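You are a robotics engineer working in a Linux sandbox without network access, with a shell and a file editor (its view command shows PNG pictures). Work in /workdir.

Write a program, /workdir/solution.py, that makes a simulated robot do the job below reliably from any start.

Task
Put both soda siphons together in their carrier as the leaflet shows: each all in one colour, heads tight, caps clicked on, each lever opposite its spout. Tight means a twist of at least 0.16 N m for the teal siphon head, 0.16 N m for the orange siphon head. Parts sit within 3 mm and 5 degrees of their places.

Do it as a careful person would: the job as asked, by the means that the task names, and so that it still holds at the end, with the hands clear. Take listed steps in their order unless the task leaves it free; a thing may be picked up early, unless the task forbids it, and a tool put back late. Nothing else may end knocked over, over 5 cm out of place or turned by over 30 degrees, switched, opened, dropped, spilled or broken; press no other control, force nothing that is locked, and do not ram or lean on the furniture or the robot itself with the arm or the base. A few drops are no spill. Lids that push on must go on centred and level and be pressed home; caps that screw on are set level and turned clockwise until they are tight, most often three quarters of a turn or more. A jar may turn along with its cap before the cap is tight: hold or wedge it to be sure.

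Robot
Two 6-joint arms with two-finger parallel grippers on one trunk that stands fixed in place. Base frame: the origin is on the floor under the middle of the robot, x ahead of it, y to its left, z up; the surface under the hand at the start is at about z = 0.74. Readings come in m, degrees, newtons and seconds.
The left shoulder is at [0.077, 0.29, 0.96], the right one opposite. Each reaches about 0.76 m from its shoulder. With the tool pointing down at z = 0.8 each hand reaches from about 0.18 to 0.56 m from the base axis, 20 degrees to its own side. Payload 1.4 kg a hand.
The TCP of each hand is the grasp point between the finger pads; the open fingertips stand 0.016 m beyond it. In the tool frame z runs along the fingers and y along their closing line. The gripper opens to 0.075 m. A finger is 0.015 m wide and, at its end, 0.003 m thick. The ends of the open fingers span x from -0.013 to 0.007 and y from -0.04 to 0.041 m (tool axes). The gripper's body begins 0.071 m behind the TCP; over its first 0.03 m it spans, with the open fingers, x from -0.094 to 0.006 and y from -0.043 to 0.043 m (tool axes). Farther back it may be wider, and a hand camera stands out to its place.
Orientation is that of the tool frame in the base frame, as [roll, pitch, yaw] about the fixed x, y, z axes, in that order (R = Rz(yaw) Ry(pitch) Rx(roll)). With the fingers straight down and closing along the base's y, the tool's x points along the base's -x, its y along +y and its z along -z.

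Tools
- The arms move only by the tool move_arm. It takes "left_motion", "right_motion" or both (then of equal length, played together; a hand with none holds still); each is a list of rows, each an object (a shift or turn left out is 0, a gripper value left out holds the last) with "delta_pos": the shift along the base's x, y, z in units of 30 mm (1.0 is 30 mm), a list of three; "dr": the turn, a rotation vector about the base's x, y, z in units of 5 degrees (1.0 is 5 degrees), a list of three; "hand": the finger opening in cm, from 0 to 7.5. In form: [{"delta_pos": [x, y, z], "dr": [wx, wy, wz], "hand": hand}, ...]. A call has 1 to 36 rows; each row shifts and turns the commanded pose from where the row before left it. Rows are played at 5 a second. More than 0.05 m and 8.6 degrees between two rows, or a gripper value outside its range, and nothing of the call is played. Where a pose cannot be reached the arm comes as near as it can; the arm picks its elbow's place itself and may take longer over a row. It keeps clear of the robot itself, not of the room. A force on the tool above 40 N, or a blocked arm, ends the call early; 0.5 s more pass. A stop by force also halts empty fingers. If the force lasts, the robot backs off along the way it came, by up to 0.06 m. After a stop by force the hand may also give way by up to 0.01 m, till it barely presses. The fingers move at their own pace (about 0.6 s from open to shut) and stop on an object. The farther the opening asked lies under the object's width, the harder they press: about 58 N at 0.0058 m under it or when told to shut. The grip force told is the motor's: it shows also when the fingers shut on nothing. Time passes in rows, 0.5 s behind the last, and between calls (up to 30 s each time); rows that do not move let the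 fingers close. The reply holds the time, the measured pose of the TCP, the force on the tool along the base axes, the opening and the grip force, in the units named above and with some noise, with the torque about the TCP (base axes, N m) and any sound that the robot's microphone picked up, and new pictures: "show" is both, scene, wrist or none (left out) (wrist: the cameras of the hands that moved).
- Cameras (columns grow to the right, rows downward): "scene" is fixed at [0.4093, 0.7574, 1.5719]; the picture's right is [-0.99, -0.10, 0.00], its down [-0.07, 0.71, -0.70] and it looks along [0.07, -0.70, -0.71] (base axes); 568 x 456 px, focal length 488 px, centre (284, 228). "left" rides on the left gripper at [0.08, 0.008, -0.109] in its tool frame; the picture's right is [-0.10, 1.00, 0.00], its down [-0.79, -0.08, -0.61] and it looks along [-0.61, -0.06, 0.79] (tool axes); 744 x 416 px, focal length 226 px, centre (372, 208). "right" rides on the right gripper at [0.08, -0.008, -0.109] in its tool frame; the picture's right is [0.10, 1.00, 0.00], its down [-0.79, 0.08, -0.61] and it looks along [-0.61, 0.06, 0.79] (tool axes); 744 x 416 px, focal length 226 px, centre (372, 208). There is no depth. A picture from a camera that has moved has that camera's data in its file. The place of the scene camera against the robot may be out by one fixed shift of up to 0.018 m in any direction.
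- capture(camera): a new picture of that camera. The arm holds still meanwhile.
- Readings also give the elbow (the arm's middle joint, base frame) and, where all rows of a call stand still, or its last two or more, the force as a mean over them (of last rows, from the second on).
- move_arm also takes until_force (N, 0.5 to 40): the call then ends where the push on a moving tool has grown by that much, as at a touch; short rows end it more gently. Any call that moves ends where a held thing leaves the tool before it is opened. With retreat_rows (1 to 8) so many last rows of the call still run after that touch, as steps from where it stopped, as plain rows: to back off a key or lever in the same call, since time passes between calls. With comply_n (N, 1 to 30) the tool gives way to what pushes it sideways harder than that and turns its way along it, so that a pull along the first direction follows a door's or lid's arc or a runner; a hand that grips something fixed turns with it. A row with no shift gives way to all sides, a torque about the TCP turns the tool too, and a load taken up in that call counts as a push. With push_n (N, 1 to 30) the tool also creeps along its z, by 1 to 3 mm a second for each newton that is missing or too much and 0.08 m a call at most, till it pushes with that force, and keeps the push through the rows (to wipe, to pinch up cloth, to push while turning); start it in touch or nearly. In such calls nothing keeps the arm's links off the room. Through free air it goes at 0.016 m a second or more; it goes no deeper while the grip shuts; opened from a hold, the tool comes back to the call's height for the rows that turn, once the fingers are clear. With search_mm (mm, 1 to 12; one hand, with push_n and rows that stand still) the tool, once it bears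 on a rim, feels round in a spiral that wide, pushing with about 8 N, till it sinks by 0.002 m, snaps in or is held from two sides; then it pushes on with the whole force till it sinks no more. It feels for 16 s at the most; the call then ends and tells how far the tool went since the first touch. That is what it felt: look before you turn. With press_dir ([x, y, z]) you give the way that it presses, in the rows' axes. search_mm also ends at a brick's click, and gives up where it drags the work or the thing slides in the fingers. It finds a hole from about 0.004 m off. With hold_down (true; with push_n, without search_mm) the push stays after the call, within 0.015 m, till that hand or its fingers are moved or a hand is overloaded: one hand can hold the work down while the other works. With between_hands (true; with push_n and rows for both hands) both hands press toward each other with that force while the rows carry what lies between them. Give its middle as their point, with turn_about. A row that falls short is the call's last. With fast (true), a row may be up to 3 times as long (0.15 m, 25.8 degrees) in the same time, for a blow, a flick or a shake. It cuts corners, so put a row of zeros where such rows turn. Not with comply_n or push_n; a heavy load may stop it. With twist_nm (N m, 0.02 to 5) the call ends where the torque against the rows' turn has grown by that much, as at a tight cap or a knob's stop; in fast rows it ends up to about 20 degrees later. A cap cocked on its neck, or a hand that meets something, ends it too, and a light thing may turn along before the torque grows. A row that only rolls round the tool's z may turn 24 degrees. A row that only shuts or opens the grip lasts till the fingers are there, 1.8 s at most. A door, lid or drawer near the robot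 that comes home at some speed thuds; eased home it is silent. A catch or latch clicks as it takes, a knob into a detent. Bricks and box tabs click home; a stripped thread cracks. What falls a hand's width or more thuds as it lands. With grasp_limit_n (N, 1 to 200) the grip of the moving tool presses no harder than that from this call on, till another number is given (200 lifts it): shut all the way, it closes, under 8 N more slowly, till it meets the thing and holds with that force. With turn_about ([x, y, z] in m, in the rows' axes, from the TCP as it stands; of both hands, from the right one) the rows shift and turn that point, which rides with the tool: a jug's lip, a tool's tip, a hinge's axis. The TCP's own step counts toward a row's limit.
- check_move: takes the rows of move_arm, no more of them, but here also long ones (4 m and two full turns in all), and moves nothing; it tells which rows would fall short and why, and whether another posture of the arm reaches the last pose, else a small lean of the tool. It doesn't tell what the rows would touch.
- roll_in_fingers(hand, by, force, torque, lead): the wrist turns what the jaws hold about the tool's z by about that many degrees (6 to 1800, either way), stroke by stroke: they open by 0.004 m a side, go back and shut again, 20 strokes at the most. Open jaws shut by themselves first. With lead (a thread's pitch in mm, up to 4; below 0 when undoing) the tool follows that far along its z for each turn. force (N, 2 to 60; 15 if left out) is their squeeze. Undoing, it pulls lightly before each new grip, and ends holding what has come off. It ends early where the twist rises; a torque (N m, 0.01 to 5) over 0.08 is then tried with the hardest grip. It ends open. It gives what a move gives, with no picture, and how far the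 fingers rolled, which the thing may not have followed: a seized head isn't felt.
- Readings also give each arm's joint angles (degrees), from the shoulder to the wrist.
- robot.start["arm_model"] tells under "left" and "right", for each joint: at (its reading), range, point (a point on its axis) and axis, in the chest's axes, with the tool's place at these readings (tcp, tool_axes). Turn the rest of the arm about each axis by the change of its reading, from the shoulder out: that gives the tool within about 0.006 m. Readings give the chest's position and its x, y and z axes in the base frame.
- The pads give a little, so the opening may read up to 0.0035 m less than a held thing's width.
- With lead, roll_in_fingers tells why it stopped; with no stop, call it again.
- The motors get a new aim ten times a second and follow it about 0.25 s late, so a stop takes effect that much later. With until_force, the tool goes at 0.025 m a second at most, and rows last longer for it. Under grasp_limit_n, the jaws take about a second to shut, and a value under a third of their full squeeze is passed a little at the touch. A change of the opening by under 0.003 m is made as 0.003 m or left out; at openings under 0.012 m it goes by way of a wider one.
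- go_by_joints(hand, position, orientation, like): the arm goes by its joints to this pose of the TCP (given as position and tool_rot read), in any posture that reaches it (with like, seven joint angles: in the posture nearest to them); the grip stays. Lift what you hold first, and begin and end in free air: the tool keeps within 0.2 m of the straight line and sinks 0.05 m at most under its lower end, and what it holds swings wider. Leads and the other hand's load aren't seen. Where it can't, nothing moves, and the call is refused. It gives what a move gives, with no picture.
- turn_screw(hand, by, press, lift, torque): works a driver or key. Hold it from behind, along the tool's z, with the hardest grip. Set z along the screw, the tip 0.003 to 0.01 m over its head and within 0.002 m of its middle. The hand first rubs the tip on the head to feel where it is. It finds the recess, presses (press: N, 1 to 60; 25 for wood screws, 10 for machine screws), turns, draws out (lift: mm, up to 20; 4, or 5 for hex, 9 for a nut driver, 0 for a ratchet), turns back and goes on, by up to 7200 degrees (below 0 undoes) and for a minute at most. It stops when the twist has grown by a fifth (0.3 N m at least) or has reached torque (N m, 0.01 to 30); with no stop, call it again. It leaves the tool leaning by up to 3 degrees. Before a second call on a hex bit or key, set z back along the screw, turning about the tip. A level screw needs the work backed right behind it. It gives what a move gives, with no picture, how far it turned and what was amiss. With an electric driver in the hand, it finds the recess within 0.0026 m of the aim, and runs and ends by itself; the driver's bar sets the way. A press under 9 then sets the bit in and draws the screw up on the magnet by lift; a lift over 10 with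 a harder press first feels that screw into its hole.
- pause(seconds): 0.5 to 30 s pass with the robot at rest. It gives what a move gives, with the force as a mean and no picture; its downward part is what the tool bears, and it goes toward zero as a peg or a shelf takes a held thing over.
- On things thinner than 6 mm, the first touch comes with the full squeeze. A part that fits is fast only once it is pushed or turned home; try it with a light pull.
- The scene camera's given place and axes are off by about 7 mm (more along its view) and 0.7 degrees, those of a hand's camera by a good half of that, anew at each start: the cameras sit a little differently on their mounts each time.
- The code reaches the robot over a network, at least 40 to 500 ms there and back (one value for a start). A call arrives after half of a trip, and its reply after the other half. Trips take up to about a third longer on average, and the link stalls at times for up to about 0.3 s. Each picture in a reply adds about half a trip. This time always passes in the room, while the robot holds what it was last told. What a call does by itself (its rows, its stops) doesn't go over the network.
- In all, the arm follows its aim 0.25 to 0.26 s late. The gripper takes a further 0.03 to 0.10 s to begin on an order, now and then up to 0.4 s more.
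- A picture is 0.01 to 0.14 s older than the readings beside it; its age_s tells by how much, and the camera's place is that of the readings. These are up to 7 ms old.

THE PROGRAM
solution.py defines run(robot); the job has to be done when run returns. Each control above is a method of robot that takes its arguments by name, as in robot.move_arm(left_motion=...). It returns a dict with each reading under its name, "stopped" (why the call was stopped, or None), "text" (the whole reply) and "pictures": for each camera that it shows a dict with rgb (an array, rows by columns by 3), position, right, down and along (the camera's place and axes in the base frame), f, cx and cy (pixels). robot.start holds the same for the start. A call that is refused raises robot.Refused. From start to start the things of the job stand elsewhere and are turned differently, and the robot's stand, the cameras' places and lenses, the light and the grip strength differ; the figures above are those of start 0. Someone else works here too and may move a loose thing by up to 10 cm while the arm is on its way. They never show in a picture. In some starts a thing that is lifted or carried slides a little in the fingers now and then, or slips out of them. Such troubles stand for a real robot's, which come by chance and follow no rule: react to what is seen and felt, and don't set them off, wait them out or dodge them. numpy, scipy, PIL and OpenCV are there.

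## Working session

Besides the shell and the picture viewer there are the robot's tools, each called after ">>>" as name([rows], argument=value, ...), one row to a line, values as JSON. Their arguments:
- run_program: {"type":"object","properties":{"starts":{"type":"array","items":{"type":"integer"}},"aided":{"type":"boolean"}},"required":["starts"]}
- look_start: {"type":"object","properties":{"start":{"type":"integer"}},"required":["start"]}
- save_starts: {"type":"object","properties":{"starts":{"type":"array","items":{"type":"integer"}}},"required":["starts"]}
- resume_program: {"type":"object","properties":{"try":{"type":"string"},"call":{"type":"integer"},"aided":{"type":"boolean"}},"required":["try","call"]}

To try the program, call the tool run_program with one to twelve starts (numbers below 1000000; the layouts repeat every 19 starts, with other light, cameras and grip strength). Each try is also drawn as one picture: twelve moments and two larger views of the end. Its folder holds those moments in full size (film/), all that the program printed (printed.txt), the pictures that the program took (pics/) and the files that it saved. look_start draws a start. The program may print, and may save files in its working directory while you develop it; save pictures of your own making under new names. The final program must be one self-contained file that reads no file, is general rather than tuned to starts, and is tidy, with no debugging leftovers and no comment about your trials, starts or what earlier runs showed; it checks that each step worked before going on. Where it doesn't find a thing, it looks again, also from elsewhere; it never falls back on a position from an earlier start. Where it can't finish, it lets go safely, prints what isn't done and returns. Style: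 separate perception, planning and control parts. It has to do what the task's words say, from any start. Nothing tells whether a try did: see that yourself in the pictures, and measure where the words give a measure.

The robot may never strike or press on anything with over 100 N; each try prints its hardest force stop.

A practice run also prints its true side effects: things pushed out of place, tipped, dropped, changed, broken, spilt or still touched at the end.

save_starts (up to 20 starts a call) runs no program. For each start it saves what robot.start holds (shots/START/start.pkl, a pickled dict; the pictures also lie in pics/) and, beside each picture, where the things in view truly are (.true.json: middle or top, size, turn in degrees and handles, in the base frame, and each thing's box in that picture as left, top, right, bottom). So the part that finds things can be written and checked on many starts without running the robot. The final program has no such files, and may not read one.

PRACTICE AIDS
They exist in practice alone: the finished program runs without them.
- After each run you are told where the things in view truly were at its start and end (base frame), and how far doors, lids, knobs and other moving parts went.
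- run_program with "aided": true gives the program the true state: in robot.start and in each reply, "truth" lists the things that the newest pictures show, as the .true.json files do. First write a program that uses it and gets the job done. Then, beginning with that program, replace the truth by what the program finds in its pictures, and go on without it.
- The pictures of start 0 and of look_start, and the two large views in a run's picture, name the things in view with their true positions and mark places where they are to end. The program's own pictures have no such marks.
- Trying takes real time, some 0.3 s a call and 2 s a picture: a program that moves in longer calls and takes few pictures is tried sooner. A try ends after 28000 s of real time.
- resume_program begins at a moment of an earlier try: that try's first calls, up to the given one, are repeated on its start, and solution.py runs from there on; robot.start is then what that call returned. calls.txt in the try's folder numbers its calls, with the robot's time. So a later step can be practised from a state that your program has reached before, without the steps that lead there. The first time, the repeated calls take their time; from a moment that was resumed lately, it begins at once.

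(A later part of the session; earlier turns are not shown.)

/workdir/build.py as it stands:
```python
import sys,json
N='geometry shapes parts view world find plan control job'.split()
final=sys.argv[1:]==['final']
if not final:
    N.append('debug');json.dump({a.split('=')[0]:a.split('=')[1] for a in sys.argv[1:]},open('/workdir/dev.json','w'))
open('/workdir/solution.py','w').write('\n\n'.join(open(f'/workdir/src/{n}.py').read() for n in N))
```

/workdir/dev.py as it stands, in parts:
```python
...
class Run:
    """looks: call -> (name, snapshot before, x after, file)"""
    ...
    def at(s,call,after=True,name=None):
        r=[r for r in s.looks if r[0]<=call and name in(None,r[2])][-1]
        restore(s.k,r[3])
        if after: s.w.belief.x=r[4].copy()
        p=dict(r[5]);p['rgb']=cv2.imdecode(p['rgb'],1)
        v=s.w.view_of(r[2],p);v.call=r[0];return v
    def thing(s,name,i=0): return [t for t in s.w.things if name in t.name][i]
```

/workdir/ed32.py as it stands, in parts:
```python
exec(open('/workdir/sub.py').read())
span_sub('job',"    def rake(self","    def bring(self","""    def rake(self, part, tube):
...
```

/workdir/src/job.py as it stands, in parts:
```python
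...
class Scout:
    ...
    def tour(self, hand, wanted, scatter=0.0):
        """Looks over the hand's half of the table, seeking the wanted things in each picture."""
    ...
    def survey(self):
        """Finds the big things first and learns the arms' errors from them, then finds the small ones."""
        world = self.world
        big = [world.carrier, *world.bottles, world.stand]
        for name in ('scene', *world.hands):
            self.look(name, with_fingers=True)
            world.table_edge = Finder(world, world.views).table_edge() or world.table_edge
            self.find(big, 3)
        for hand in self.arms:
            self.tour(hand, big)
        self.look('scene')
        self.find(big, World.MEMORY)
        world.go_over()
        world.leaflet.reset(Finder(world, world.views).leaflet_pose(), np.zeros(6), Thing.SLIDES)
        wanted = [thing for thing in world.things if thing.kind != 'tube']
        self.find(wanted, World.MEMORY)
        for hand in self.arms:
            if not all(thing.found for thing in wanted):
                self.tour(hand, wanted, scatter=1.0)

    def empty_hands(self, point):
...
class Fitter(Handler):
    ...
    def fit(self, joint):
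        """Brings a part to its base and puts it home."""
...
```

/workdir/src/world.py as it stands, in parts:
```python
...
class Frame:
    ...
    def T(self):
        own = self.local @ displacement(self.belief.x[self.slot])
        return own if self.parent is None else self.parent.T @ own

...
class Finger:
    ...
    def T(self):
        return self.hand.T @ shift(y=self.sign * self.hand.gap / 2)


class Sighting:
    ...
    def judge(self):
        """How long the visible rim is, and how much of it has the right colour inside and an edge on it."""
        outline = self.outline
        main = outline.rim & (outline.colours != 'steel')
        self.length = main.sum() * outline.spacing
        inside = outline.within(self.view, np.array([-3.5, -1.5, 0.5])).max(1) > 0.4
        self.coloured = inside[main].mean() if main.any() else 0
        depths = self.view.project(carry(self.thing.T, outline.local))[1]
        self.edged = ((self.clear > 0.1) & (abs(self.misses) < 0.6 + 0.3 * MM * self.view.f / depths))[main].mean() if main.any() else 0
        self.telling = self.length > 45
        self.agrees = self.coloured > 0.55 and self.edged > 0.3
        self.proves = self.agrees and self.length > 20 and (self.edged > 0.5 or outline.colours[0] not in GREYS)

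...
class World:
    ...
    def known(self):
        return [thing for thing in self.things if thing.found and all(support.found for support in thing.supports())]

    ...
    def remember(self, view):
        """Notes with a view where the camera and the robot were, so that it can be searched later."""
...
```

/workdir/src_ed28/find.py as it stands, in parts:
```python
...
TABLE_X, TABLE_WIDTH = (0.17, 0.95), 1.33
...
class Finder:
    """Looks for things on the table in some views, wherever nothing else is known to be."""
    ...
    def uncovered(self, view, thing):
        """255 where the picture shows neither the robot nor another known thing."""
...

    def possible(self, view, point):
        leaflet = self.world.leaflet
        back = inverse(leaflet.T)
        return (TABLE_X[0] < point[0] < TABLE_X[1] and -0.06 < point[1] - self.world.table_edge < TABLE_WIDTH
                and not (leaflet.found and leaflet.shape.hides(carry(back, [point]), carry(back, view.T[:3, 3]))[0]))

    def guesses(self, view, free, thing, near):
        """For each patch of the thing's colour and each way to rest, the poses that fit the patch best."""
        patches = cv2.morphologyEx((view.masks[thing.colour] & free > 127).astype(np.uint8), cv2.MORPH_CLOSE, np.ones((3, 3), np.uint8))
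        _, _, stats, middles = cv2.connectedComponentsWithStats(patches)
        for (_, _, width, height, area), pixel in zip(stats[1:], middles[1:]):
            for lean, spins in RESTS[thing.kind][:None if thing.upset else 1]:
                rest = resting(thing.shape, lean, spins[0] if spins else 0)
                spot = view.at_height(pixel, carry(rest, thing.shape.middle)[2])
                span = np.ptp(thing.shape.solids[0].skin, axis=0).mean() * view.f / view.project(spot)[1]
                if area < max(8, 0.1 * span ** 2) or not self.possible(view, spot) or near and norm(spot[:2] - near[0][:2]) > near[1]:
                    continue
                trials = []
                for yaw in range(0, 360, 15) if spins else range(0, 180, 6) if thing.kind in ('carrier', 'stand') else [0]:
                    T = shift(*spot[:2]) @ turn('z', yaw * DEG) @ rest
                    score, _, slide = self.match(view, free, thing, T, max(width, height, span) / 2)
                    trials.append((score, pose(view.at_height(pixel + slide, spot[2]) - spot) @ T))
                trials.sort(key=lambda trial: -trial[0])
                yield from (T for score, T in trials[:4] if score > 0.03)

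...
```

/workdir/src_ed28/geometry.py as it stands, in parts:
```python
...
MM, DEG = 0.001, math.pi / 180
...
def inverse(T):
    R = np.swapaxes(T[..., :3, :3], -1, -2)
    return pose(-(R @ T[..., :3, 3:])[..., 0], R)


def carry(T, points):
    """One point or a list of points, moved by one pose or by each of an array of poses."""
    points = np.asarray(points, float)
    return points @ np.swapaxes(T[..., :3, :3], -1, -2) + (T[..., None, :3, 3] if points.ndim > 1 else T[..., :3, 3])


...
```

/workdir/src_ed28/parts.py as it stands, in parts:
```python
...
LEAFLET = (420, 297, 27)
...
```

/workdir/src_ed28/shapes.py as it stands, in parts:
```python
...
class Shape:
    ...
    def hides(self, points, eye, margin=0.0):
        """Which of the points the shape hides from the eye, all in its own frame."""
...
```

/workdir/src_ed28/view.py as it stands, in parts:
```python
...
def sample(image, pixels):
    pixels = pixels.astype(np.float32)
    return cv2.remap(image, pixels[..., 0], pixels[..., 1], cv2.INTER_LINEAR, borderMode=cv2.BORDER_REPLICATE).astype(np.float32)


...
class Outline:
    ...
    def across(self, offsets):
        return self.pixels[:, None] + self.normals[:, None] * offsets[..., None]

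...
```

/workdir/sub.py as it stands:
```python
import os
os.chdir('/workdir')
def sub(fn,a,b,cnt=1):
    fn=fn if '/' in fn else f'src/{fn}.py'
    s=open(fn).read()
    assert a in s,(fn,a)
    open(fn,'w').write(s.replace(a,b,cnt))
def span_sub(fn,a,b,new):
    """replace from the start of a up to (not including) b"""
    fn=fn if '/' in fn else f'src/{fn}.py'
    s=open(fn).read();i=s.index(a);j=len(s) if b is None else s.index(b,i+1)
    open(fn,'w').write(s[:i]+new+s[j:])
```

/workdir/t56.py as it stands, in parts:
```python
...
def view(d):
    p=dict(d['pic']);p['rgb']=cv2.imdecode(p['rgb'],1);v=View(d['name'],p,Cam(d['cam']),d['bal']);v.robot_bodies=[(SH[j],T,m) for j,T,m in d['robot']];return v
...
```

```bash
cd /workdir && cat > ed33.py <<'E'
exec(open('/workdir/sub.py').read())
span_sub('find','    def possible(self, view, point):','    def guesses','''    def possible(self, view, point):
        """Whether a point is on the table, and neither under the leaflet nor hidden by it."""
        leaflet = self.world.leaflet
        own, eye = carry(inverse(leaflet.T), [point, view.T[:3, 3]])
        screened = own[0] > -0.01 and abs(own[1]) < LEAFLET[0] * MM / 2 or leaflet.shape.hides(own[None], eye)[0]
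        return TABLE_X[0] < point[0] < TABLE_X[1] and -0.06 < point[1] - self.world.table_edge < TABLE_WIDTH and not (leaflet.found and screened)

''')
sub('find','yield from (T for score, T in trials[:4] if score > 0.03)','yield from (T for score, T in trials[:4] if score > 0.03 and self.possible(view, carry(T, thing.shape.middle)))')
sub('world','''        """How long the visible rim is, and how much of it has the right colour inside and an edge on it."""
        outline = self.outline
        main = outline.rim & (outline.colours != 'steel')
''','''        """How long the visible rim is, and how much of it has the right colour inside and an edge on it. Glare tells nothing."""
        outline = self.outline
        inner, outer = sample(self.view.light, outline.across(np.array([-2.0, 2.5]))).T
        glare = (inner > 235) & (outer < inner - 15) & (outline.colours != 'white')
        main = outline.rim & (outline.colours != 'steel') & ~glare
''')
sub('job','''            if not all(thing.found for thing in wanted):
                self.tour(hand, wanted, scatter=1.0)
''','''            wanted = [thing for thing in wanted if not thing.found]
            if wanted:
                self.tour(hand, wanted, scatter=1.0)
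''')
E
python3 ed33.py && cat > t95.py <<'E'
exec(open('/workdir/dev.py').read())
r=Run('036_start215');v=r.at(37);w=r.w
v.T=v.camera.T
S=w.fit(v,[p for p in w.known() if p is not w.leaflet])
for t,s in S.items(): print(t.name,round(s.length),round(s.coloured,2),round(s.edged,2))
w.remember(v);pin=w.pins[0]
f=Finder(w,[v]);free=f.uncovered(v,pin)
print(list(f.guesses(v,free,pin,None)))
E
python3 t95.py; cat src/control.py
```

```text
wood carrier 559 1.0 0.6
orange bottle 64 1.0 0.88
brown stand 118 0.92 0.96
white tube 51 1.0 0.82
teal cap 15 1.0 1.0
red seal 45 1.0 0.8
red seal 66 1.0 0.73
brass pin 27 0.33 0.39
[]
# ======================================================================================
# Control: one arm
# ======================================================================================

class Setback(Exception):
    """Something didn't go as planned; the step may be tried anew."""


def eased(rows):
    """Fractions of a way, row by row: speeding up over three rows, and slowing down over the last three."""
    middles = np.arange(rows) + 0.5
    speeds = np.minimum(np.minimum(middles, rows - middles), 3)
    return np.cumsum(speeds) / speeds.sum()


def row_lengths(postures):
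    """How many rows of the longest kind each step between these postures would fill."""
    tools = forward(np.array(postures))
    steps = mismatch(tools[:-1], tools[1:])
    return np.maximum(norm(steps[:, :3], axis=1) / 0.046, norm(steps[:, 3:], axis=1) / (8 * DEG))


class Arm:
    """Drives an arm joint by joint. Each joint is a spring with dry friction, so its command has to lead it."""
    STIFFNESS = np.array([80, 80, 80, 10, 10, 10.0])
    FRICTION = np.array([[0.45, 0.47, 0.2, 0.58, 0.64, 0.68], [0, 0.11, 0.14, 0.41, 0.65, 0]]) * DEG  # unloaded, and for each N m
    BREAKAWAY, KICK_GAIN = np.array([1.1, 1.1, 0.85, 0.75, 0.75, 0.7]), np.array([2.4, 1.8, 2.4, 2.4, 2.4, 2.4])
    SCATTER = np.array([0.05, 0.07, 0.17, 0.09, 0.05, 0.05]) * DEG  # of the smallest turns
    STRETCHED = 55 * DEG  # with its elbow straighter than this, the arm is hard to steer
    WAYS, SUBSETS = np.array([[1], [-1]]), np.array(list(itertools.product((0, 1), repeat=6)))[1:]

    def __init__(self, robot, world, hand):
        self.robot, self.world, self.hand = robot, world, hand
        self.leads, self.kicks = self.WAYS * np.ones(6), self.WAYS * self.BREAKAWAY  # for both ways, in units of the friction
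        self.command, self.heard, self.shut, self.opening = hand.reading.copy(), '', False, hand.gap
        self.grip_gap = 0.0  # the fingers' gap when they were last shut
        self.clear_height = 0.0  # straight below this, the hand is down among things

    def friction(self, reading):
        return self.FRICTION[0] + self.FRICTION[1] * abs(weight_torques(reading))

    def yielding(self, force, reading=None):
        """How far the joints' commands must lie off for the tool to exert a force."""
        frames = self.hand.frames(self.hand.reading if reading is None else reading)
        return joint_twists(frames, frames[6, :3, 3])[:3].T @ force / self.STIFFNESS

    @property
    def burden(self):
        load = self.world.load_of(self.hand)
        return UP * (0 if load is None else WEIGHTS[load.kind])

    @property
    def slack(self):
        """The commands' offset at which no joint creeps."""
        return self.leads.mean(0) * self.friction(self.hand.reading) + self.yielding(self.burden)

    def call(self, method, path=None, **arguments):
        try:
            reply = method(**arguments)
        except self.robot.Refused as refusal:
            raise Setback(f'a move of the {self.hand.name} was refused: {refusal}') from refusal
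        self.world.clock = reply['clock']
        self.hand.follow(reply, path)
        self.world.other(self.hand).follow(reply)
        self.heard += ''.join(line for line in reply['text'].split('\n') if line.startswith('heard'))
        return reply

    def wait(self, seconds):
        return self.call(self.robot.pause, seconds=seconds)

    def reset_command(self):
        """Makes the robot's own command the pose at which the hand is; it drifts over many calls, and after a stop it isn't known."""
        reply, side = self.wait(0.5), self.hand.side
        self.command, self.leads = self.hand.joints_in(reply), self.leads - self.leads.mean(0)
        self.call(self.robot.go_by_joints, hand=side, position=reply[f'{side}_position'], orientation=reply[f'{side}_tool_rot'],
                  like=reply[f'{side}_joint angles'])

    def play(self, rows, path=None, **options):
        reply = self.call(self.robot.move_arm, path, **{f'{self.hand.side}_motion': rows}, **options)
        if reply['stopped'] or 'out of reach' in reply['text']:
            for load in self.world.loads() if 'left the tool' in (reply['stopped'] or '') else ():
                load.lose()
            self.reset_command()
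            raise Setback(reply['stopped'] or f"the {self.hand.name} can't reach there")
        return reply

    def send(self, commands, path, gap=None):
        """Plays joint commands as rows, split up where a row would be too long."""
        stations = [self.command]
        for command, length in zip(commands, row_lengths([self.command, *commands])):
            stations += list(np.linspace(stations[-1], command, 2 + int(length))[1:])
        for first in range(0, len(stations) - 1, 36):
            own = np.array(stations[first:first + 37])
            steps = mismatch(forward(own[:-1]), forward(own[1:])) / six(0.03, 5 * DEG)
            rows = [{'delta_pos': step[:3].tolist(), 'dr': step[3:].tolist()} for step in steps]
            if gap is not None:
                rows[0]['hand'], self.shut, self.opening = float(np.clip(100 * gap, 0, 7.5)), False, gap
            reply = self.play(rows, path)
            self.command = own[-1]
        return reply

    def leading(self, path):
        """The commands that draw the joints along a path, the way each one turns at last, and how far."""
        if not np.isfinite(path).all():
            raise Setback(f"the {self.hand.name} can't reach there")
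        start, burden = self.hand.reading, self.burden
        moving = np.ptp(np.vstack([start, path]), axis=0) > 0.3 * DEG
        commands, way, turned_at = [], np.zeros(6), start
        for k, q in enumerate(path):
            ahead = path[min(k + 2, len(path) - 1)] - (path[k - 1] if k else start)
            new_way = np.where(moving & (abs(ahead) > 0.1 * DEG), np.sign(ahead), way)
            kick, turned_at = 1 + 0.3 * (new_way != way), np.where(new_way != way, q, turned_at)
            way = new_way
            lead = self.leads.mean(0) + way * kick * (self.leads[0] - self.leads[1]) / 2
            commands.append(np.where(moving, q, start) + lead * self.friction(q) + self.yielding(burden, q))
        return np.array(commands), way, abs(path[-1] - turned_at)

    def run(self, path, gap=None, free=True):
        """Follows joint readings row by row. In free air, what is left of the way corrects the leads."""
        commands, way, last_stretch = self.leading(path)
        self.send([*commands, commands[-1], commands[-1], np.where(way != 0, path[-1], self.hand.reading) + self.slack], path, gap)
        miss = path[-1] - self.hand.reading
        if free and abs(miss).max() > 4 * DEG:
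            self.reset_command()
            raise Setback(f"the {self.hand.name} didn't get there")
        if free:
            self.leads += 0.25 * (miss / self.friction(path[-1])).clip(-0.6, 0.6) * (last_stretch > 2 * DEG) * (way == self.WAYS)

    def bear_down(self, path, pushes):
        """Follows joint readings while pushing down by so much in each row. Returns the torque about z at their end.

        The robot stops an arm that lags too far behind its command, sooner in a call's last row.
        """
        gives = np.array([self.yielding(-UP, q) for q in path])
        lags = np.array([row_lengths([q, q + give])[0] for q, give in zip(path, gives)])
        pushes = np.minimum(pushes, np.append(np.full(len(path) - 1, 4.3), 2.0) / lags)
        reply = self.send(self.leading(path)[0] + gives * pushes[:, None], path)
        self.send([self.hand.reading + self.slack], [self.hand.reading])
        return reply[f'{self.hand.side}_wrist_torque'][2]

    def press(self, force):
        """Pushes down with about that force for a moment."""
        pushes = force * np.array([0.3, 0.6, 0.85, 1, 1, 1, 0.6, 0.25])
        self.bear_down(np.tile(self.hand.reading, (len(pushes), 1)), pushes)

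    def follow_route(self, route, gap=None):
        path, self.clear_height = [self.hand.reading], 0.0
        for q in route:
            rows = 3 + int(max(10 * row_lengths(np.linspace(path[-1], q, 9)).max(), span(path[-1], q) / 0.04))
            path += list(path[-1] + np.outer(eased(rows), q - path[-1]))
        self.run(np.array(path[1:]), gap)

    def glide(self, tool, step=0.012, **options):
        """Moves the tool along a straight line, by about `step` in each row."""
        way = mismatch(self.hand.T, tool)
        rows = 2 + int(max(norm(way[:3]), 0.15 * norm(way[3:])) / step)
        self.run(self.hand.readings_for(between(self.hand.T, tool, eased(rows))), **options)

    def pulse(self, turns):
        """Turns joints by about so much with one short kick, and learns how hard they need to be kicked."""
        start, ways, friction = self.hand.reading, np.sign(turns) == self.WAYS, self.friction(self.hand.reading)

        def strength(turned):
            return np.sign(turns) * self.KICK_GAIN * np.sqrt(np.maximum(turned * np.sign(turns), 0) / friction)

        for turns in np.outer(0.7 ** np.arange(8), turns):  # a kick that took two rows would carry much too far
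            kicked = start + self.slack + friction * ((self.kicks * ways).sum(0) + strength(turns))
            if row_lengths([self.command, kicked])[0] < 1:
                break
        self.send([kicked, start + self.slack + turns], [start + turns])
        self.kicks = self.kicks + ways * np.clip(0.4 * (strength(turns) - strength(self.hand.reading - start)), -0.15, 0.15)
        self.kicks = self.WAYS * np.clip(self.WAYS * self.kicks, self.BREAKAWAY - 0.5, self.BREAKAWAY + 0.8)

    def error(self, tool, point, tolerance, axes=np.eye(3)):
        """What is left of the way to `tool` at a point that rides with it, and the joints' effects, in tolerances."""
        T = self.hand.T
        weights = block_diag(axes.T, axes.T) / tolerance[:, None]
        miss = mismatch(pose(point), tool @ inverse(T) @ pose(point))
        return weights @ miss, weights @ joint_twists(self.hand.frames(self.hand.reading), point)

    def trim(self, tool, tolerance, point=None, axes=np.eye(3), pulses=12):
        """Nudges the tool to within a tolerance of a pose, each time with those joints that promise most."""
        held = np.zeros(3) if point is None else carry(inverse(self.hand.T), point)
        for _ in range(pulses):
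            miss, J = self.error(tool, carry(self.hand.T, held), tolerance, axes)
            if abs(miss).max() < 1:
                return True
            effects, used = (J * J).sum(0), J.T * self.SUBSETS[..., None]
            options = np.linalg.solve(used @ used.transpose(0, 2, 1) + np.diag(0.1 * effects), used @ miss[:, None])[..., 0]
            left = norm(miss - options @ J.T, axis=1) ** 2 + (0.1 * options ** 2 + self.SUBSETS * self.SCATTER ** 2) @ effects
            turns = options[left.argmin()]
            if span(turns, 0) > 0.014:
                self.glide(tool)
            else:
                self.pulse(turns)
        return abs(self.error(tool, carry(self.hand.T, held), tolerance, axes)[0]).max() < 1

    def fingers(self, gap, force=None):
        """Opens the fingers to a gap, or shuts them with a force."""
        self.shut, self.opening = force is not None, gap or self.opening
        self.play([{'hand': float(np.clip(100 * gap, 0, 7.5))}], **({'grasp_limit_n': force} if self.shut else {}))
        self.grip_gap = self.hand.gap

    def check_grip(self):
        load = self.world.load_of(self.hand)
        if load is not None and self.hand.gap < 0.4 * self.grip_gap:
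            load.lose()
            raise Setback(f'the {load.name} has slipped out of the fingers')
```

```bash
cd /workdir && ls runs/036_start215 runs/036_start215/pics | head -30; head -c 1500 runs/036_start215/calls.txt; echo; cat runs/036_start215/pics/$(ls runs/036_start215/pics | grep json | head -1); du -sh runs; df -h . | tail -1
```

```text
runs/036_start215:
calls.txt
film
film.png
log.pkl
log.txt
pics
printed.txt
solution.py

runs/036_start215/pics:
000_left.json
000_left.png
000_right.json
000_right.png
000_scene.json
000_scene.png
001_scene.json
001_scene.png
002_left.json
002_left.png
003_right.json
003_right.png
006_left.json
006_left.png
008_left.json
008_left.png
011_left.json
011_left.png
013_left.json
1 0.8 s capture
2 1.4 s capture
3 2.3 s capture
4 7.3 s move_arm
5 7.5 s capture
6 11.8 s move_arm
7 12.0 s capture
8 14.9 s move_arm
9 15.1 s capture
10 19.2 s move_arm
11 19.3 s capture
12 23.4 s move_arm
13 23.6 s capture
14 27.3 s move_arm
15 31.8 s move_arm
16 31.9 s capture
17 36.4 s move_arm
18 36.6 s capture
19 39.7 s move_arm
20 39.9 s capture
21 43.8 s move_arm
22 44.0 s capture
23 48.0 s move_arm
24 48.2 s capture
25 52.2 s move_arm
26 52.4 s capture
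27 70.4 s move_arm
28 70.6 s capture
29 75.3 s move_arm
30 75.4 s capture
31 81.2 s move_arm
32 81.3 s capture
33 84.3 s move_arm
34 84.5 s capture
35 88.5 s move_arm
36 94.3 s move_arm
37 94.5 s capture
38 99.2 s move_arm
39 99.4 s capture
40 104.0 s move_arm
41 104.2 s capture
42 113.8 s pause
43 114.7 s go_by_joints
44 122.0 s move_arm
45 122.2 s capture
46 123.5 s move_arm
47 126.1 s move_arm
48 126.3 s capture
49 127.6 s move_arm
50 128.7 s move_arm
51 131.3 s move_arm
52 134.2 s move_arm
53 134.4 s capture
54 135.8 s pause
55 136.7 s go_by_joints
56 144.0 s move_arm
57 144.1 s capture
58 144.4 s capture
59 146.8 s move_arm
60 147.8 s move_arm
61 148.9 s move_arm
62 149.9 s move_arm
63 151.0 s move_arm
64 152.1 s move_arm
65 153.2 s move_arm
66 154.4 s move_arm
67 154.6 s capture
68 155.0 s capture
69 157.7 s pause
70 160.0 s move_arm
71 161.2 s pause
72 162.0 s go_by_joints
73 169.5 s move_arm
74 169.7 s capture
75 172.4 s move_arm
76 172.6 s capture
77 173.9 s move_arm
78 174.9 s move_arm
79 177.2 s move_arm
80 
{"position": [0.1888, 0.0443, 1.0859], "right": [0.1127, 0.9936, -0.0035], "down": [0.7819, -0.0865, 0.6174], "along": [0.6132, -0.0723, -0.7866], "f": 226.3, "cx": 372.0, "cy": 208.0, "age_s": 0.044}20G	runs
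/dev/vda        252G   22G   60G  27% /
```

```bash
cd /workdir && python3 build.py cap=7500 && python3 -c "import ast;ast.parse(open('solution.py').read())" && cat dev.json
```

```text
{"cap": "7500"}
```

>>> run_program(starts=[380,383,386,388,391,392,393,394,395,396,397,398])

```text
start 380: the program ran to its end; ended at 1740 s after 969 calls; force stops 0; side effects: none; picture: runs/037_start380/film.png
truly, at the start (base frame, m): teal siphon bottle middle [0.461, 0.403, 0.817], turned -59.0 degrees; rubber neck seal middle [0.484, 0.303, 0.747], turned 65.0 degrees; dip tube middle [0.479, -0.183, 0.819], turned -115.0 degrees; brass valve pin middle [0.449, 0.036, 0.756], turned 96.0 degrees; orange siphon bottle middle [0.564, 0.221, 0.817], turned 79.0 degrees; rubber neck seal middle [0.41, 0.047, 0.747], turned 91.0 degrees; dip tube middle [0.452, -0.241, 0.819], turned -115.0 degrees; brass valve pin middle [0.545, -0.345, 0.756], turned 4.0 degrees; teal siphon head middle [0.625, -0.257, 0.756], turned 91.0 degrees; teal lever cap middle [0.635, -0.171, 0.754], turned 176.0 degrees; orange siphon head middle [0.687, -0.354, 0.756], turned 22.0 degrees; orange lever cap middle [0.454, -0.34, 0.754], turned 94.0 degrees; siphon carrier middle [0.55, 0.02, 0.762], turned -90.0 degrees; tube stand middle [0.466, -0.212, 0.769], turned -115.0 degrees
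truly, at the end (base frame, m): teal siphon bottle middle [0.549, 0.083, 0.829], turned 47.0 degrees; orange siphon bottle middle [0.549, -0.041, 0.829], turned 154.0 degrees; teal siphon head middle [0.534, 0.083, 0.925], turned -89.0 degrees; teal lever cap middle [0.564, 0.084, 0.957], turned -89.0 degrees; orange siphon head middle [0.533, -0.041, 0.925], turned -90.0 degrees; orange lever cap middle [0.563, -0.041, 0.957], turned -90.0 degrees; tube stand middle [0.466, -0.211, 0.769], turned -115.0 degrees
Setback: the orange cap isn't where it was
leave: 969 calls, 1740 s, real 3545 s, cpu 141 s, 355 MB

start 383: the program ran to its end; ended at 1217 s after 652 calls; force stops 0; side effects: none; picture: runs/037_start383/film.png
truly, at the start (base frame, m): teal siphon bottle middle [0.405, 0.448, 0.817], turned 5.0 degrees; rubber neck seal middle [0.539, 0.252, 0.747], turned -95.0 degrees; dip tube middle [0.504, -0.126, 0.819], turned -89.0 degrees; brass valve pin middle [0.434, 0.305, 0.756], turned 40.0 degrees; orange siphon bottle middle [0.377, 0.141, 0.817], turned -118.0 degrees; rubber neck seal middle [0.654, -0.139, 0.747], turned -45.0 degrees; dip tube middle [0.505, -0.19, 0.819], turned -89.0 degrees; brass valve pin middle [0.479, -0.062, 0.756], turned 176.0 degrees; teal siphon head middle [0.601, -0.28, 0.756], turned 86.0 degrees; teal lever cap middle [0.442, 0.022, 0.754], turned -153.0 degrees; orange siphon head middle [0.778, -0.176, 0.756], turned 141.0 degrees; orange lever cap middle [0.475, -0.296, 0.754], turned 141.0 degrees; tube stand middle [0.505, -0.158, 0.769], turned -89.0 degrees; siphon carrier middle [0.6, 0.07, 0.762], turned -90.0 degrees
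truly, at the end (base frame, m): teal siphon bottle middle [0.601, 0.133, 0.829], turned 108.0 degrees; brass valve pin middle [0.434, 0.305, 0.756], turned 40.0 degrees; orange siphon bottle middle [0.599, 0.008, 0.829], turned -118.0 degrees; rubber neck seal middle [0.599, 0.009, 0.908], turned -60.0 degrees; dip tube middle [0.599, 0.009, 0.856], turned -75.0 degrees; brass valve pin middle [0.479, -0.062, 0.756], turned 176.0 degrees; teal siphon head middle [0.586, 0.133, 0.925], turned -91.0 degrees; teal lever cap middle [0.442, 0.022, 0.754], turned -153.0 degrees; orange siphon head middle [0.293, -0.353, 0.755], turned 83.0 degrees; orange lever cap middle [0.475, -0.296, 0.754], turned 141.0 degrees
Setback: the orange head isn't where it was
Setback: the orange head isn't where it was
Setback: the fingers missed the orange head
Setback: a move of the right hand was refused: it found no way there; nothing moved
Setback: a move of the right hand was refused: it found no way there; nothing moved
Setback: a move of the right hand was refused: it found no way there; nothing moved
Setback: a move of the right hand was refused: it found no way there; nothing moved
Setback: a move of the right hand was refused: it found no way there; nothing moved
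Not done: fitting the head of the orange siphon
Not done: tightening the head of the orange siphon
Not done: turning the spout to the front of the orange siphon
Not done: fitting the pin of the teal siphon
Not done: fitting the pin of the orange siphon
Not done: fitting the cap of the teal siphon
Not done: fitting the cap of the orange siphon
leave: 647 calls, 1217 s, real 2368 s, cpu 159 s, 420 MB

start 386: the program ran to its end; ended at 1830 s after 985 calls; force stops 0; side effects: none; picture: runs/037_start386/film.png
truly, at the start (base frame, m): teal siphon bottle middle [0.504, 0.135, 0.817], turned 48.0 degrees; rubber neck seal middle [0.331, 0.07, 0.747], turned -35.0 degrees; dip tube middle [0.389, -0.304, 0.819], turned -94.0 degrees; brass valve pin middle [0.355, -0.167, 0.756], turned 117.0 degrees; orange siphon bottle middle [0.279, 0.155, 0.817], turned 113.0 degrees; rubber neck seal middle [0.413, -0.18, 0.747], turned 92.0 degrees; dip tube middle [0.385, -0.368, 0.819], turned -94.0 degrees; brass valve pin middle [0.464, -0.329, 0.756], turned 170.0 degrees; teal siphon head middle [0.281, -0.544, 0.756], turned 134.0 degrees; teal lever cap middle [0.533, -0.309, 0.754], turned -82.0 degrees; orange siphon head middle [0.477, -0.559, 0.756], turned 17.0 degrees; orange lever cap middle [0.624, -0.395, 0.754], turned 172.0 degrees; tube stand middle [0.387, -0.336, 0.769], turned -94.0 degrees; siphon carrier middle [0.5, -0.13, 0.762], turned -90.0 degrees
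truly, at the end (base frame, m): teal siphon bottle middle [0.5, -0.068, 0.829], turned 117.0 degrees; orange siphon bottle middle [0.498, -0.192, 0.829], turned 153.0 degrees; teal siphon head middle [0.485, -0.068, 0.925], turned -91.0 degrees; teal lever cap middle [0.515, -0.068, 0.957], turned -90.0 degrees; orange siphon head middle [0.483, -0.192, 0.925], turned -89.0 degrees; orange lever cap middle [0.513, -0.192, 0.957], turned -89.0 degrees; tube stand middle [0.388, -0.336, 0.769], turned -95.0 degrees
leave: 985 calls, 1830 s, real 3705 s, cpu 89 s, 352 MB

start 388: the program ran to its end; ended at 1754 s after 1007 calls; force stops 0; side effects: none; picture: runs/037_start388/film.png
truly, at the start (base frame, m): teal siphon bottle middle [0.444, 0.383, 0.817], turned -128.0 degrees; rubber neck seal middle [0.431, 0.067, 0.747], turned 159.0 degrees; dip tube middle [0.492, -0.031, 0.819], turned -84.0 degrees; brass valve pin middle [0.505, 0.022, 0.756], turned 135.0 degrees; orange siphon bottle middle [0.428, 0.239, 0.817], turned -142.0 degrees; rubber neck seal middle [0.636, 0.414, 0.747], turned -61.0 degrees; dip tube middle [0.498, -0.095, 0.819], turned -84.0 degrees; brass valve pin middle [0.427, 0.114, 0.756], turned -59.0 degrees; teal siphon head middle [0.485, -0.205, 0.756], turned 117.0 degrees; teal lever cap middle [0.576, -0.34, 0.754], turned -112.0 degrees; orange siphon head middle [0.635, -0.007, 0.756], turned -180.0 degrees; orange lever cap middle [0.646, -0.131, 0.754], turned 66.0 degrees; tube stand middle [0.495, -0.063, 0.769], turned -84.0 degrees; siphon carrier middle [0.6, 0.17, 0.762], turned -90.0 degrees
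truly, at the end (base frame, m): teal siphon bottle middle [0.599, 0.233, 0.829], turned -71.0 degrees; orange siphon bottle middle [0.599, 0.109, 0.829], turned -11.0 degrees; teal siphon head middle [0.583, 0.233, 0.925], turned -91.0 degrees; teal lever cap middle [0.613, 0.232, 0.957], turned -91.0 degrees; orange siphon head middle [0.583, 0.109, 0.925], turned -90.0 degrees; orange lever cap middle [0.613, 0.109, 0.957], turned -90.0 degrees
leave: 1007 calls, 1754 s, real 3760 s, cpu 107 s, 419 MB

start 391: the program ran to its end; ended at 1522 s after 955 calls; force stops 0; side effects: none; picture: runs/037_start391/film.png
truly, at the start (base frame, m): teal siphon bottle middle [0.294, 0.173, 0.817], turned 22.0 degrees; rubber neck seal middle [0.363, -0.134, 0.747], turned 20.0 degrees; dip tube middle [0.366, -0.215, 0.819], turned -118.0 degrees; brass valve pin middle [0.261, -0.333, 0.756], turned 114.0 degrees; orange siphon bottle middle [0.401, 0.341, 0.817], turned 26.0 degrees; rubber neck seal middle [0.426, 0.16, 0.747], turned 88.0 degrees; dip tube middle [0.336, -0.272, 0.819], turned -118.0 degrees; brass valve pin middle [0.482, 0.11, 0.756], turned 162.0 degrees; teal siphon head middle [0.412, -0.624, 0.756], turned -123.0 degrees; teal lever cap middle [0.374, -0.007, 0.754], turned 34.0 degrees; orange siphon head middle [0.387, -0.469, 0.756], turned -154.0 degrees; orange lever cap middle [0.539, -0.313, 0.754], turned 65.0 degrees; tube stand middle [0.351, -0.244, 0.769], turned -118.0 degrees; siphon carrier middle [0.5, -0.08, 0.762], turned -90.0 degrees; soda siphon leaflet middle [0.697, -0.015, 0.873], turned -86.0 degrees
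truly, at the end (base frame, m): teal siphon bottle middle [0.501, -0.017, 0.829], turned 137.0 degrees; orange siphon bottle middle [0.499, -0.142, 0.829], turned -2.0 degrees; teal siphon head middle [0.485, -0.017, 0.925], turned -90.0 degrees; teal lever cap middle [0.515, -0.017, 0.957], turned -90.0 degrees; orange siphon head middle [0.484, -0.142, 0.925], turned -90.0 degrees; orange lever cap middle [0.514, -0.142, 0.957], turned -90.0 degrees; tube stand middle [0.351, -0.243, 0.769], turned -117.0 degrees
leave: 955 calls, 1522 s, real 3206 s, cpu 97 s, 349 MB

start 392: the program ran to its end; ended at 1907 s after 928 calls; force stops 0; side effects: none; picture: runs/037_start392/film.png
truly, at the start (base frame, m): teal siphon bottle middle [0.486, 0.554, 0.817], turned -39.0 degrees; rubber neck seal middle [0.561, 0.254, 0.747], turned -50.0 degrees; dip tube middle [0.506, -0.145, 0.819], turned -111.0 degrees; brass valve pin middle [0.37, -0.001, 0.756], turned 61.0 degrees; orange siphon bottle middle [0.362, 0.144, 0.817], turned -17.0 degrees; rubber neck seal middle [0.305, 0.028, 0.747], turned 114.0 degrees; dip tube middle [0.482, -0.205, 0.819], turned -111.0 degrees; brass valve pin middle [0.44, 0.241, 0.756], turned -8.0 degrees; teal siphon head middle [0.676, -0.139, 0.756], turned -5.0 degrees; teal lever cap middle [0.477, -0.345, 0.754], turned 38.0 degrees; orange siphon head middle [0.715, -0.311, 0.756], turned 60.0 degrees; orange lever cap middle [0.478, 0.01, 0.754], turned 9.0 degrees; siphon carrier middle [0.6, 0.07, 0.762], turned -90.0 degrees; tube stand middle [0.494, -0.175, 0.769], turned -111.0 degrees
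truly, at the end (base frame, m): teal siphon bottle middle [0.6, 0.133, 0.829], turned 10.0 degrees; orange siphon bottle middle [0.599, 0.009, 0.829], turned 100.0 degrees; teal siphon head middle [0.584, 0.133, 0.925], turned -91.0 degrees; teal lever cap middle [0.614, 0.133, 0.957], turned -90.0 degrees; orange siphon head middle [0.584, 0.009, 0.925], turned -90.0 degrees; orange lever cap middle [0.614, 0.009, 0.957], turned -89.0 degrees; tube stand middle [0.494, -0.175, 0.769], turned -112.0 degrees
Setback: the red seal isn't where it was
leave: 928 calls, 1907 s, real 3727 s, cpu 148 s, 353 MB

start 393: the program ran to its end; ended at 1644 s after 914 calls; force stops 0; side effects: none; picture: runs/037_start393/film.png
truly, at the start (base frame, m): teal siphon bottle middle [0.422, 0.27, 0.817], turned 77.0 degrees; rubber neck seal middle [0.539, -0.194, 0.747], turned -140.0 degrees; dip tube middle [0.466, -0.19, 0.819], turned -91.0 degrees; brass valve pin middle [0.336, -0.239, 0.756], turned 97.0 degrees; orange siphon bottle middle [0.725, 0.2, 0.817], turned 157.0 degrees; rubber neck seal middle [0.525, 0.371, 0.747], turned 99.0 degrees; dip tube middle [0.465, -0.254, 0.819], turned -91.0 degrees; brass valve pin middle [0.392, -0.232, 0.756], turned 42.0 degrees; teal siphon head middle [0.478, -0.386, 0.756], turned -28.0 degrees; teal lever cap middle [0.653, -0.302, 0.754], turned -82.0 degrees; orange siphon head middle [0.735, -0.195, 0.756], turned -101.0 degrees; orange lever cap middle [0.626, -0.386, 0.754], turned 87.0 degrees; tube stand middle [0.466, -0.222, 0.769], turned -91.0 degrees; siphon carrier middle [0.6, -0.03, 0.762], turned -90.0 degrees
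truly, at the end (base frame, m): teal siphon bottle middle [0.601, 0.033, 0.829], turned 134.0 degrees; orange siphon bottle middle [0.599, -0.091, 0.829], turned -109.0 degrees; teal siphon head middle [0.586, 0.034, 0.925], turned -91.0 degrees; teal lever cap middle [0.616, 0.033, 0.957], turned -90.0 degrees; orange siphon head middle [0.583, -0.091, 0.925], turned -91.0 degrees; orange lever cap middle [0.613, -0.091, 0.957], turned -91.0 degrees; tube stand middle [0.466, -0.222, 0.769], turned -91.0 degrees
Setback: stopped in row 8 (left hand): the held thing left the tool; the commanded pose is now the measured one
Setback: the orange cap isn't where it was
leave: 914 calls, 1644 s, real 3336 s, cpu 97 s, 358 MB

start 394: the program ran to its end; ended at 1496 s after 915 calls; force stops 0; side effects: none; picture: runs/037_start394/film.png
truly, at the start (base frame, m): teal siphon bottle middle [0.387, 0.267, 0.817], turned -144.0 degrees; rubber neck seal middle [0.512, 0.048, 0.747], turned -26.0 degrees; dip tube middle [0.515, -0.305, 0.819], turned -77.0 degrees; brass valve pin middle [0.395, -0.373, 0.756], turned -103.0 degrees; orange siphon bottle middle [0.703, 0.208, 0.817], turned -178.0 degrees; rubber neck seal middle [0.352, 0.084, 0.747], turned 3.0 degrees; dip tube middle [0.529, -0.368, 0.819], turned -77.0 degrees; brass valve pin middle [0.449, -0.056, 0.756], turned 130.0 degrees; teal siphon head middle [0.417, -0.607, 0.756], turned -110.0 degrees; teal lever cap middle [0.474, -0.223, 0.754], turned -171.0 degrees; orange siphon head middle [0.318, -0.309, 0.756], turned -139.0 degrees; orange lever cap middle [0.761, -0.51, 0.754], turned -36.0 degrees; tube stand middle [0.522, -0.336, 0.769], turned -77.0 degrees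; siphon carrier middle [0.6, -0.13, 0.762], turned -90.0 degrees
truly, at the end (base frame, m): teal siphon bottle middle [0.598, -0.068, 0.829], turned -10.0 degrees; orange siphon bottle middle [0.598, -0.191, 0.829], turned -110.0 degrees; teal siphon head middle [0.583, -0.068, 0.925], turned -91.0 degrees; teal lever cap middle [0.613, -0.068, 0.957], turned -89.0 degrees; orange siphon head middle [0.583, -0.191, 0.925], turned -91.0 degrees; orange lever cap middle [0.613, -0.192, 0.957], turned -91.0 degrees; tube stand middle [0.522, -0.336, 0.769], turned -78.0 degrees
leave: 915 calls, 1496 s, real 3058 s, cpu 93 s, 362 MB

start 395: the program ran to its end; ended at 1564 s after 922 calls; force stops 0; side effects: none; picture: runs/037_start395/film.png
truly, at the start (base frame, m): teal siphon bottle middle [0.627, 0.298, 0.817], turned 22.0 degrees; rubber neck seal middle [0.333, -0.101, 0.747], turned 124.0 degrees; dip tube middle [0.46, -0.287, 0.819], turned -95.0 degrees; brass valve pin middle [0.453, 0.021, 0.756], turned -17.0 degrees; orange siphon bottle middle [0.373, 0.181, 0.817], turned -75.0 degrees; rubber neck seal middle [0.615, 0.111, 0.747], turned -76.0 degrees; dip tube middle [0.454, -0.351, 0.819], turned -95.0 degrees; brass valve pin middle [0.504, -0.045, 0.756], turned 128.0 degrees; teal siphon head middle [0.413, -0.205, 0.756], turned -113.0 degrees; teal lever cap middle [0.501, -0.511, 0.754], turned 104.0 degrees; orange siphon head middle [0.582, -0.344, 0.756], turned 158.0 degrees; orange lever cap middle [0.702, -0.448, 0.754], turned -43.0 degrees; tube stand middle [0.457, -0.319, 0.769], turned -95.0 degrees; siphon carrier middle [0.6, -0.13, 0.762], turned -90.0 degrees
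truly, at the end (base frame, m): teal siphon bottle middle [0.6, -0.069, 0.829], turned 82.0 degrees; orange siphon bottle middle [0.6, -0.191, 0.829], turned -16.0 degrees; teal siphon head middle [0.585, -0.069, 0.925], turned -91.0 degrees; teal lever cap middle [0.615, -0.069, 0.957], turned -90.0 degrees; orange siphon head middle [0.585, -0.19, 0.925], turned -90.0 degrees; orange lever cap middle [0.615, -0.191, 0.957], turned -91.0 degrees; tube stand middle [0.458, -0.319, 0.769], turned -95.0 degrees
Setback: stopped in row 23 (right hand): the held thing left the tool; the commanded pose is now the measured one
leave: 922 calls, 1564 s, real 3241 s, cpu 103 s, 363 MB

start 396: the program ran to its end; ended at 987 s after 466 calls; force stops 0; side effects: none; picture: runs/037_start396/film.png
truly, at the start (base frame, m): teal siphon bottle middle [0.509, 0.421, 0.817], turned 168.0 degrees; rubber neck seal middle [0.551, 0.192, 0.747], turned -74.0 degrees; dip tube middle [0.516, -0.208, 0.819], turned -76.0 degrees; brass valve pin middle [0.312, -0.162, 0.756], turned 95.0 degrees; orange siphon bottle middle [0.401, 0.183, 0.817], turned 56.0 degrees; rubber neck seal middle [0.426, 0.068, 0.747], turned -18.0 degrees; dip tube middle [0.532, -0.27, 0.819], turned -76.0 degrees; brass valve pin middle [0.395, -0.117, 0.756], turned 134.0 degrees; teal siphon head middle [0.305, -0.381, 0.756], turned -130.0 degrees; teal lever cap middle [0.385, -0.031, 0.754], turned 104.0 degrees; orange siphon head middle [0.634, -0.335, 0.756], turned 5.0 degrees; orange lever cap middle [0.64, -0.166, 0.754], turned 19.0 degrees; siphon carrier middle [0.6, 0.02, 0.762], turned -90.0 degrees; tube stand middle [0.524, -0.239, 0.769], turned -76.0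 degrees
truly, at the end (base frame, m): teal siphon bottle middle [0.601, 0.081, 0.829], turned -171.0 degrees; rubber neck seal middle [0.606, 0.133, 0.792], turned -77.0 degrees; dip tube middle [0.516, -0.208, 0.819], turned -76.0 degrees; brass valve pin middle [0.312, -0.162, 0.756], turned 95.0 degrees; orange siphon bottle middle [0.6, -0.042, 0.829], turned 44.0 degrees; dip tube middle [0.532, -0.27, 0.819], turned -76.0 degrees; brass valve pin middle [0.395, -0.117, 0.756], turned 134.0 degrees; teal siphon head middle [0.305, -0.381, 0.756], turned -130.0 degrees; teal lever cap middle [0.385, -0.031, 0.754], turned 104.0 degrees; orange siphon head middle [0.634, -0.335, 0.756], turned 5.0 degrees; orange lever cap middle [0.64, -0.166, 0.754], turned 19.0 degrees; tube stand middle [0.524, -0.239, 0.769], turned -76.0 degrees
Setback: stopped in row 7 (left hand): the held thing left the tool; the commanded pose is now the measured one
Setback: stopped in row 6 (left hand): the held thing left the tool; the commanded pose is now the measured one
Setback: stopped in row 9 (left hand): the held thing left the tool; the commanded pose is now the measured one
Setback: the red seal is nowhere to be seen
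Setback: the red seal is nowhere to be seen
Setback: the red seal is nowhere to be seen
Setback: the red seal is nowhere to be seen
Setback: the red seal is nowhere to be seen
Setback: the red seal is nowhere to be seen
Setback: the fingers missed the red seal
Not done: fitting the seal of the teal siphon
Not done: fitting the seal of the orange siphon
Not done: fitting the tube of the teal siphon
Not done: fitting the tube of the orange siphon
Not done: fitting the head of the teal siphon
Not done: tightening the head of the teal siphon
Not done: turning the spout to the front of the teal siphon
Not done: fitting the head of the orange siphon
Not done: tightening the head of the orange siphon
Not done: turning the spout to the front of the orange siphon
Not done: fitting the pin of the teal siphon
Not done: fitting the pin of the orange siphon
Not done: fitting the cap of the teal siphon
Not done: fitting the cap of the orange siphon
leave: 466 calls, 986 s, real 1597 s, cpu 93 s, 393 MB

start 397: the program ran to its end; ended at 1625 s after 904 calls; force stops 0; side effects: none; picture: runs/037_start397/film.png
truly, at the start (base frame, m): teal siphon bottle middle [0.523, 0.207, 0.817], turned -140.0 degrees; rubber neck seal middle [0.308, 0.176, 0.747], turned 151.0 degrees; dip tube middle [0.385, -0.288, 0.819], turned -97.0 degrees; brass valve pin middle [0.385, 0.025, 0.756], turned -74.0 degrees; orange siphon bottle middle [0.397, 0.159, 0.817], turned 0.0 degrees; rubber neck seal middle [0.377, -0.122, 0.747], turned 118.0 degrees; dip tube middle [0.378, -0.351, 0.819], turned -97.0 degrees; brass valve pin middle [0.259, -0.183, 0.756], turned -52.0 degrees; teal siphon head middle [0.354, -0.191, 0.756], turned 101.0 degrees; teal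 lever cap middle [0.537, -0.351, 0.754], turned -60.0 degrees; orange siphon head middle [0.254, -0.459, 0.756], turned 158.0 degrees; orange lever cap middle [0.456, -0.48, 0.754], turned -127.0 degrees; tube stand middle [0.381, -0.32, 0.769], turned -97.0 degrees; siphon carrier middle [0.5, -0.08, 0.762], turned -90.0 degrees
truly, at the end (base frame, m): teal siphon bottle middle [0.501, -0.017, 0.829], turned 90.0 degrees; orange siphon bottle middle [0.499, -0.141, 0.829], turned 68.0 degrees; teal lever cap middle [0.515, -0.016, 0.957], turned -87.0 degrees; orange siphon head middle [0.483, -0.14, 0.925], turned -93.0 degrees; orange lever cap middle [0.513, -0.141, 0.957], turned -93.0 degrees; tube stand middle [0.384, -0.32, 0.769], turned -96.0 degrees
Setback: stopped in row 6 (left hand): the held thing left the tool; the commanded pose is now the measured one
Setback: stopped in row 7 (right hand): the held thing left the tool; the commanded pose is now the measured one
Setback: the right hand can't reach there
Setback: the teal cap isn't where it was
leave: 904 calls, 1625 s, real 3443 s, cpu 93 s, 348 MB

start 398: the program ran to its end; ended at 1572 s after 948 calls; force stops 0; side effects: none; picture: runs/037_start398/film.png
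truly, at the start (base frame, m): teal siphon bottle middle [0.451, 0.198, 0.817], turned -126.0 degrees; rubber neck seal middle [0.49, -0.149, 0.747], turned 1.0 degrees; dip tube middle [0.435, -0.211, 0.819], turned -81.0 degrees; brass valve pin middle [0.713, -0.127, 0.756], turned -14.0 degrees; orange siphon bottle middle [0.629, 0.088, 0.817], turned 65.0 degrees; rubber neck seal middle [0.391, 0.042, 0.747], turned 147.0 degrees; dip tube middle [0.445, -0.274, 0.819], turned -81.0 degrees; brass valve pin middle [0.575, -0.342, 0.756], turned 118.0 degrees; teal siphon head middle [0.625, -0.51, 0.756], turned -178.0 degrees; teal lever cap middle [0.421, -0.101, 0.754], turned 31.0 degrees; orange siphon head middle [0.44, -0.447, 0.756], turned -9.0 degrees; orange lever cap middle [0.542, -0.662, 0.754], turned -179.0 degrees; tube stand middle [0.44, -0.243, 0.769], turned -81.0 degrees
truly, at the end (base frame, m): teal siphon bottle middle [0.601, -0.068, 0.829], turned -101.0 degrees; orange siphon bottle middle [0.598, -0.191, 0.829], turned 139.0 degrees; teal siphon head middle [0.585, -0.067, 0.925], turned -91.0 degrees; teal lever cap middle [0.615, -0.067, 0.957], turned -89.0 degrees; orange siphon head middle [0.583, -0.191, 0.925], turned -90.0 degrees; orange lever cap middle [0.613, -0.191, 0.957], turned -89.0 degrees; tube stand middle [0.441, -0.243, 0.769], turned -80.0 degrees
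Setback: the orange cap isn't where it was
leave: 948 calls, 1572 s, real 3501 s, cpu 131 s, 361 MB
```

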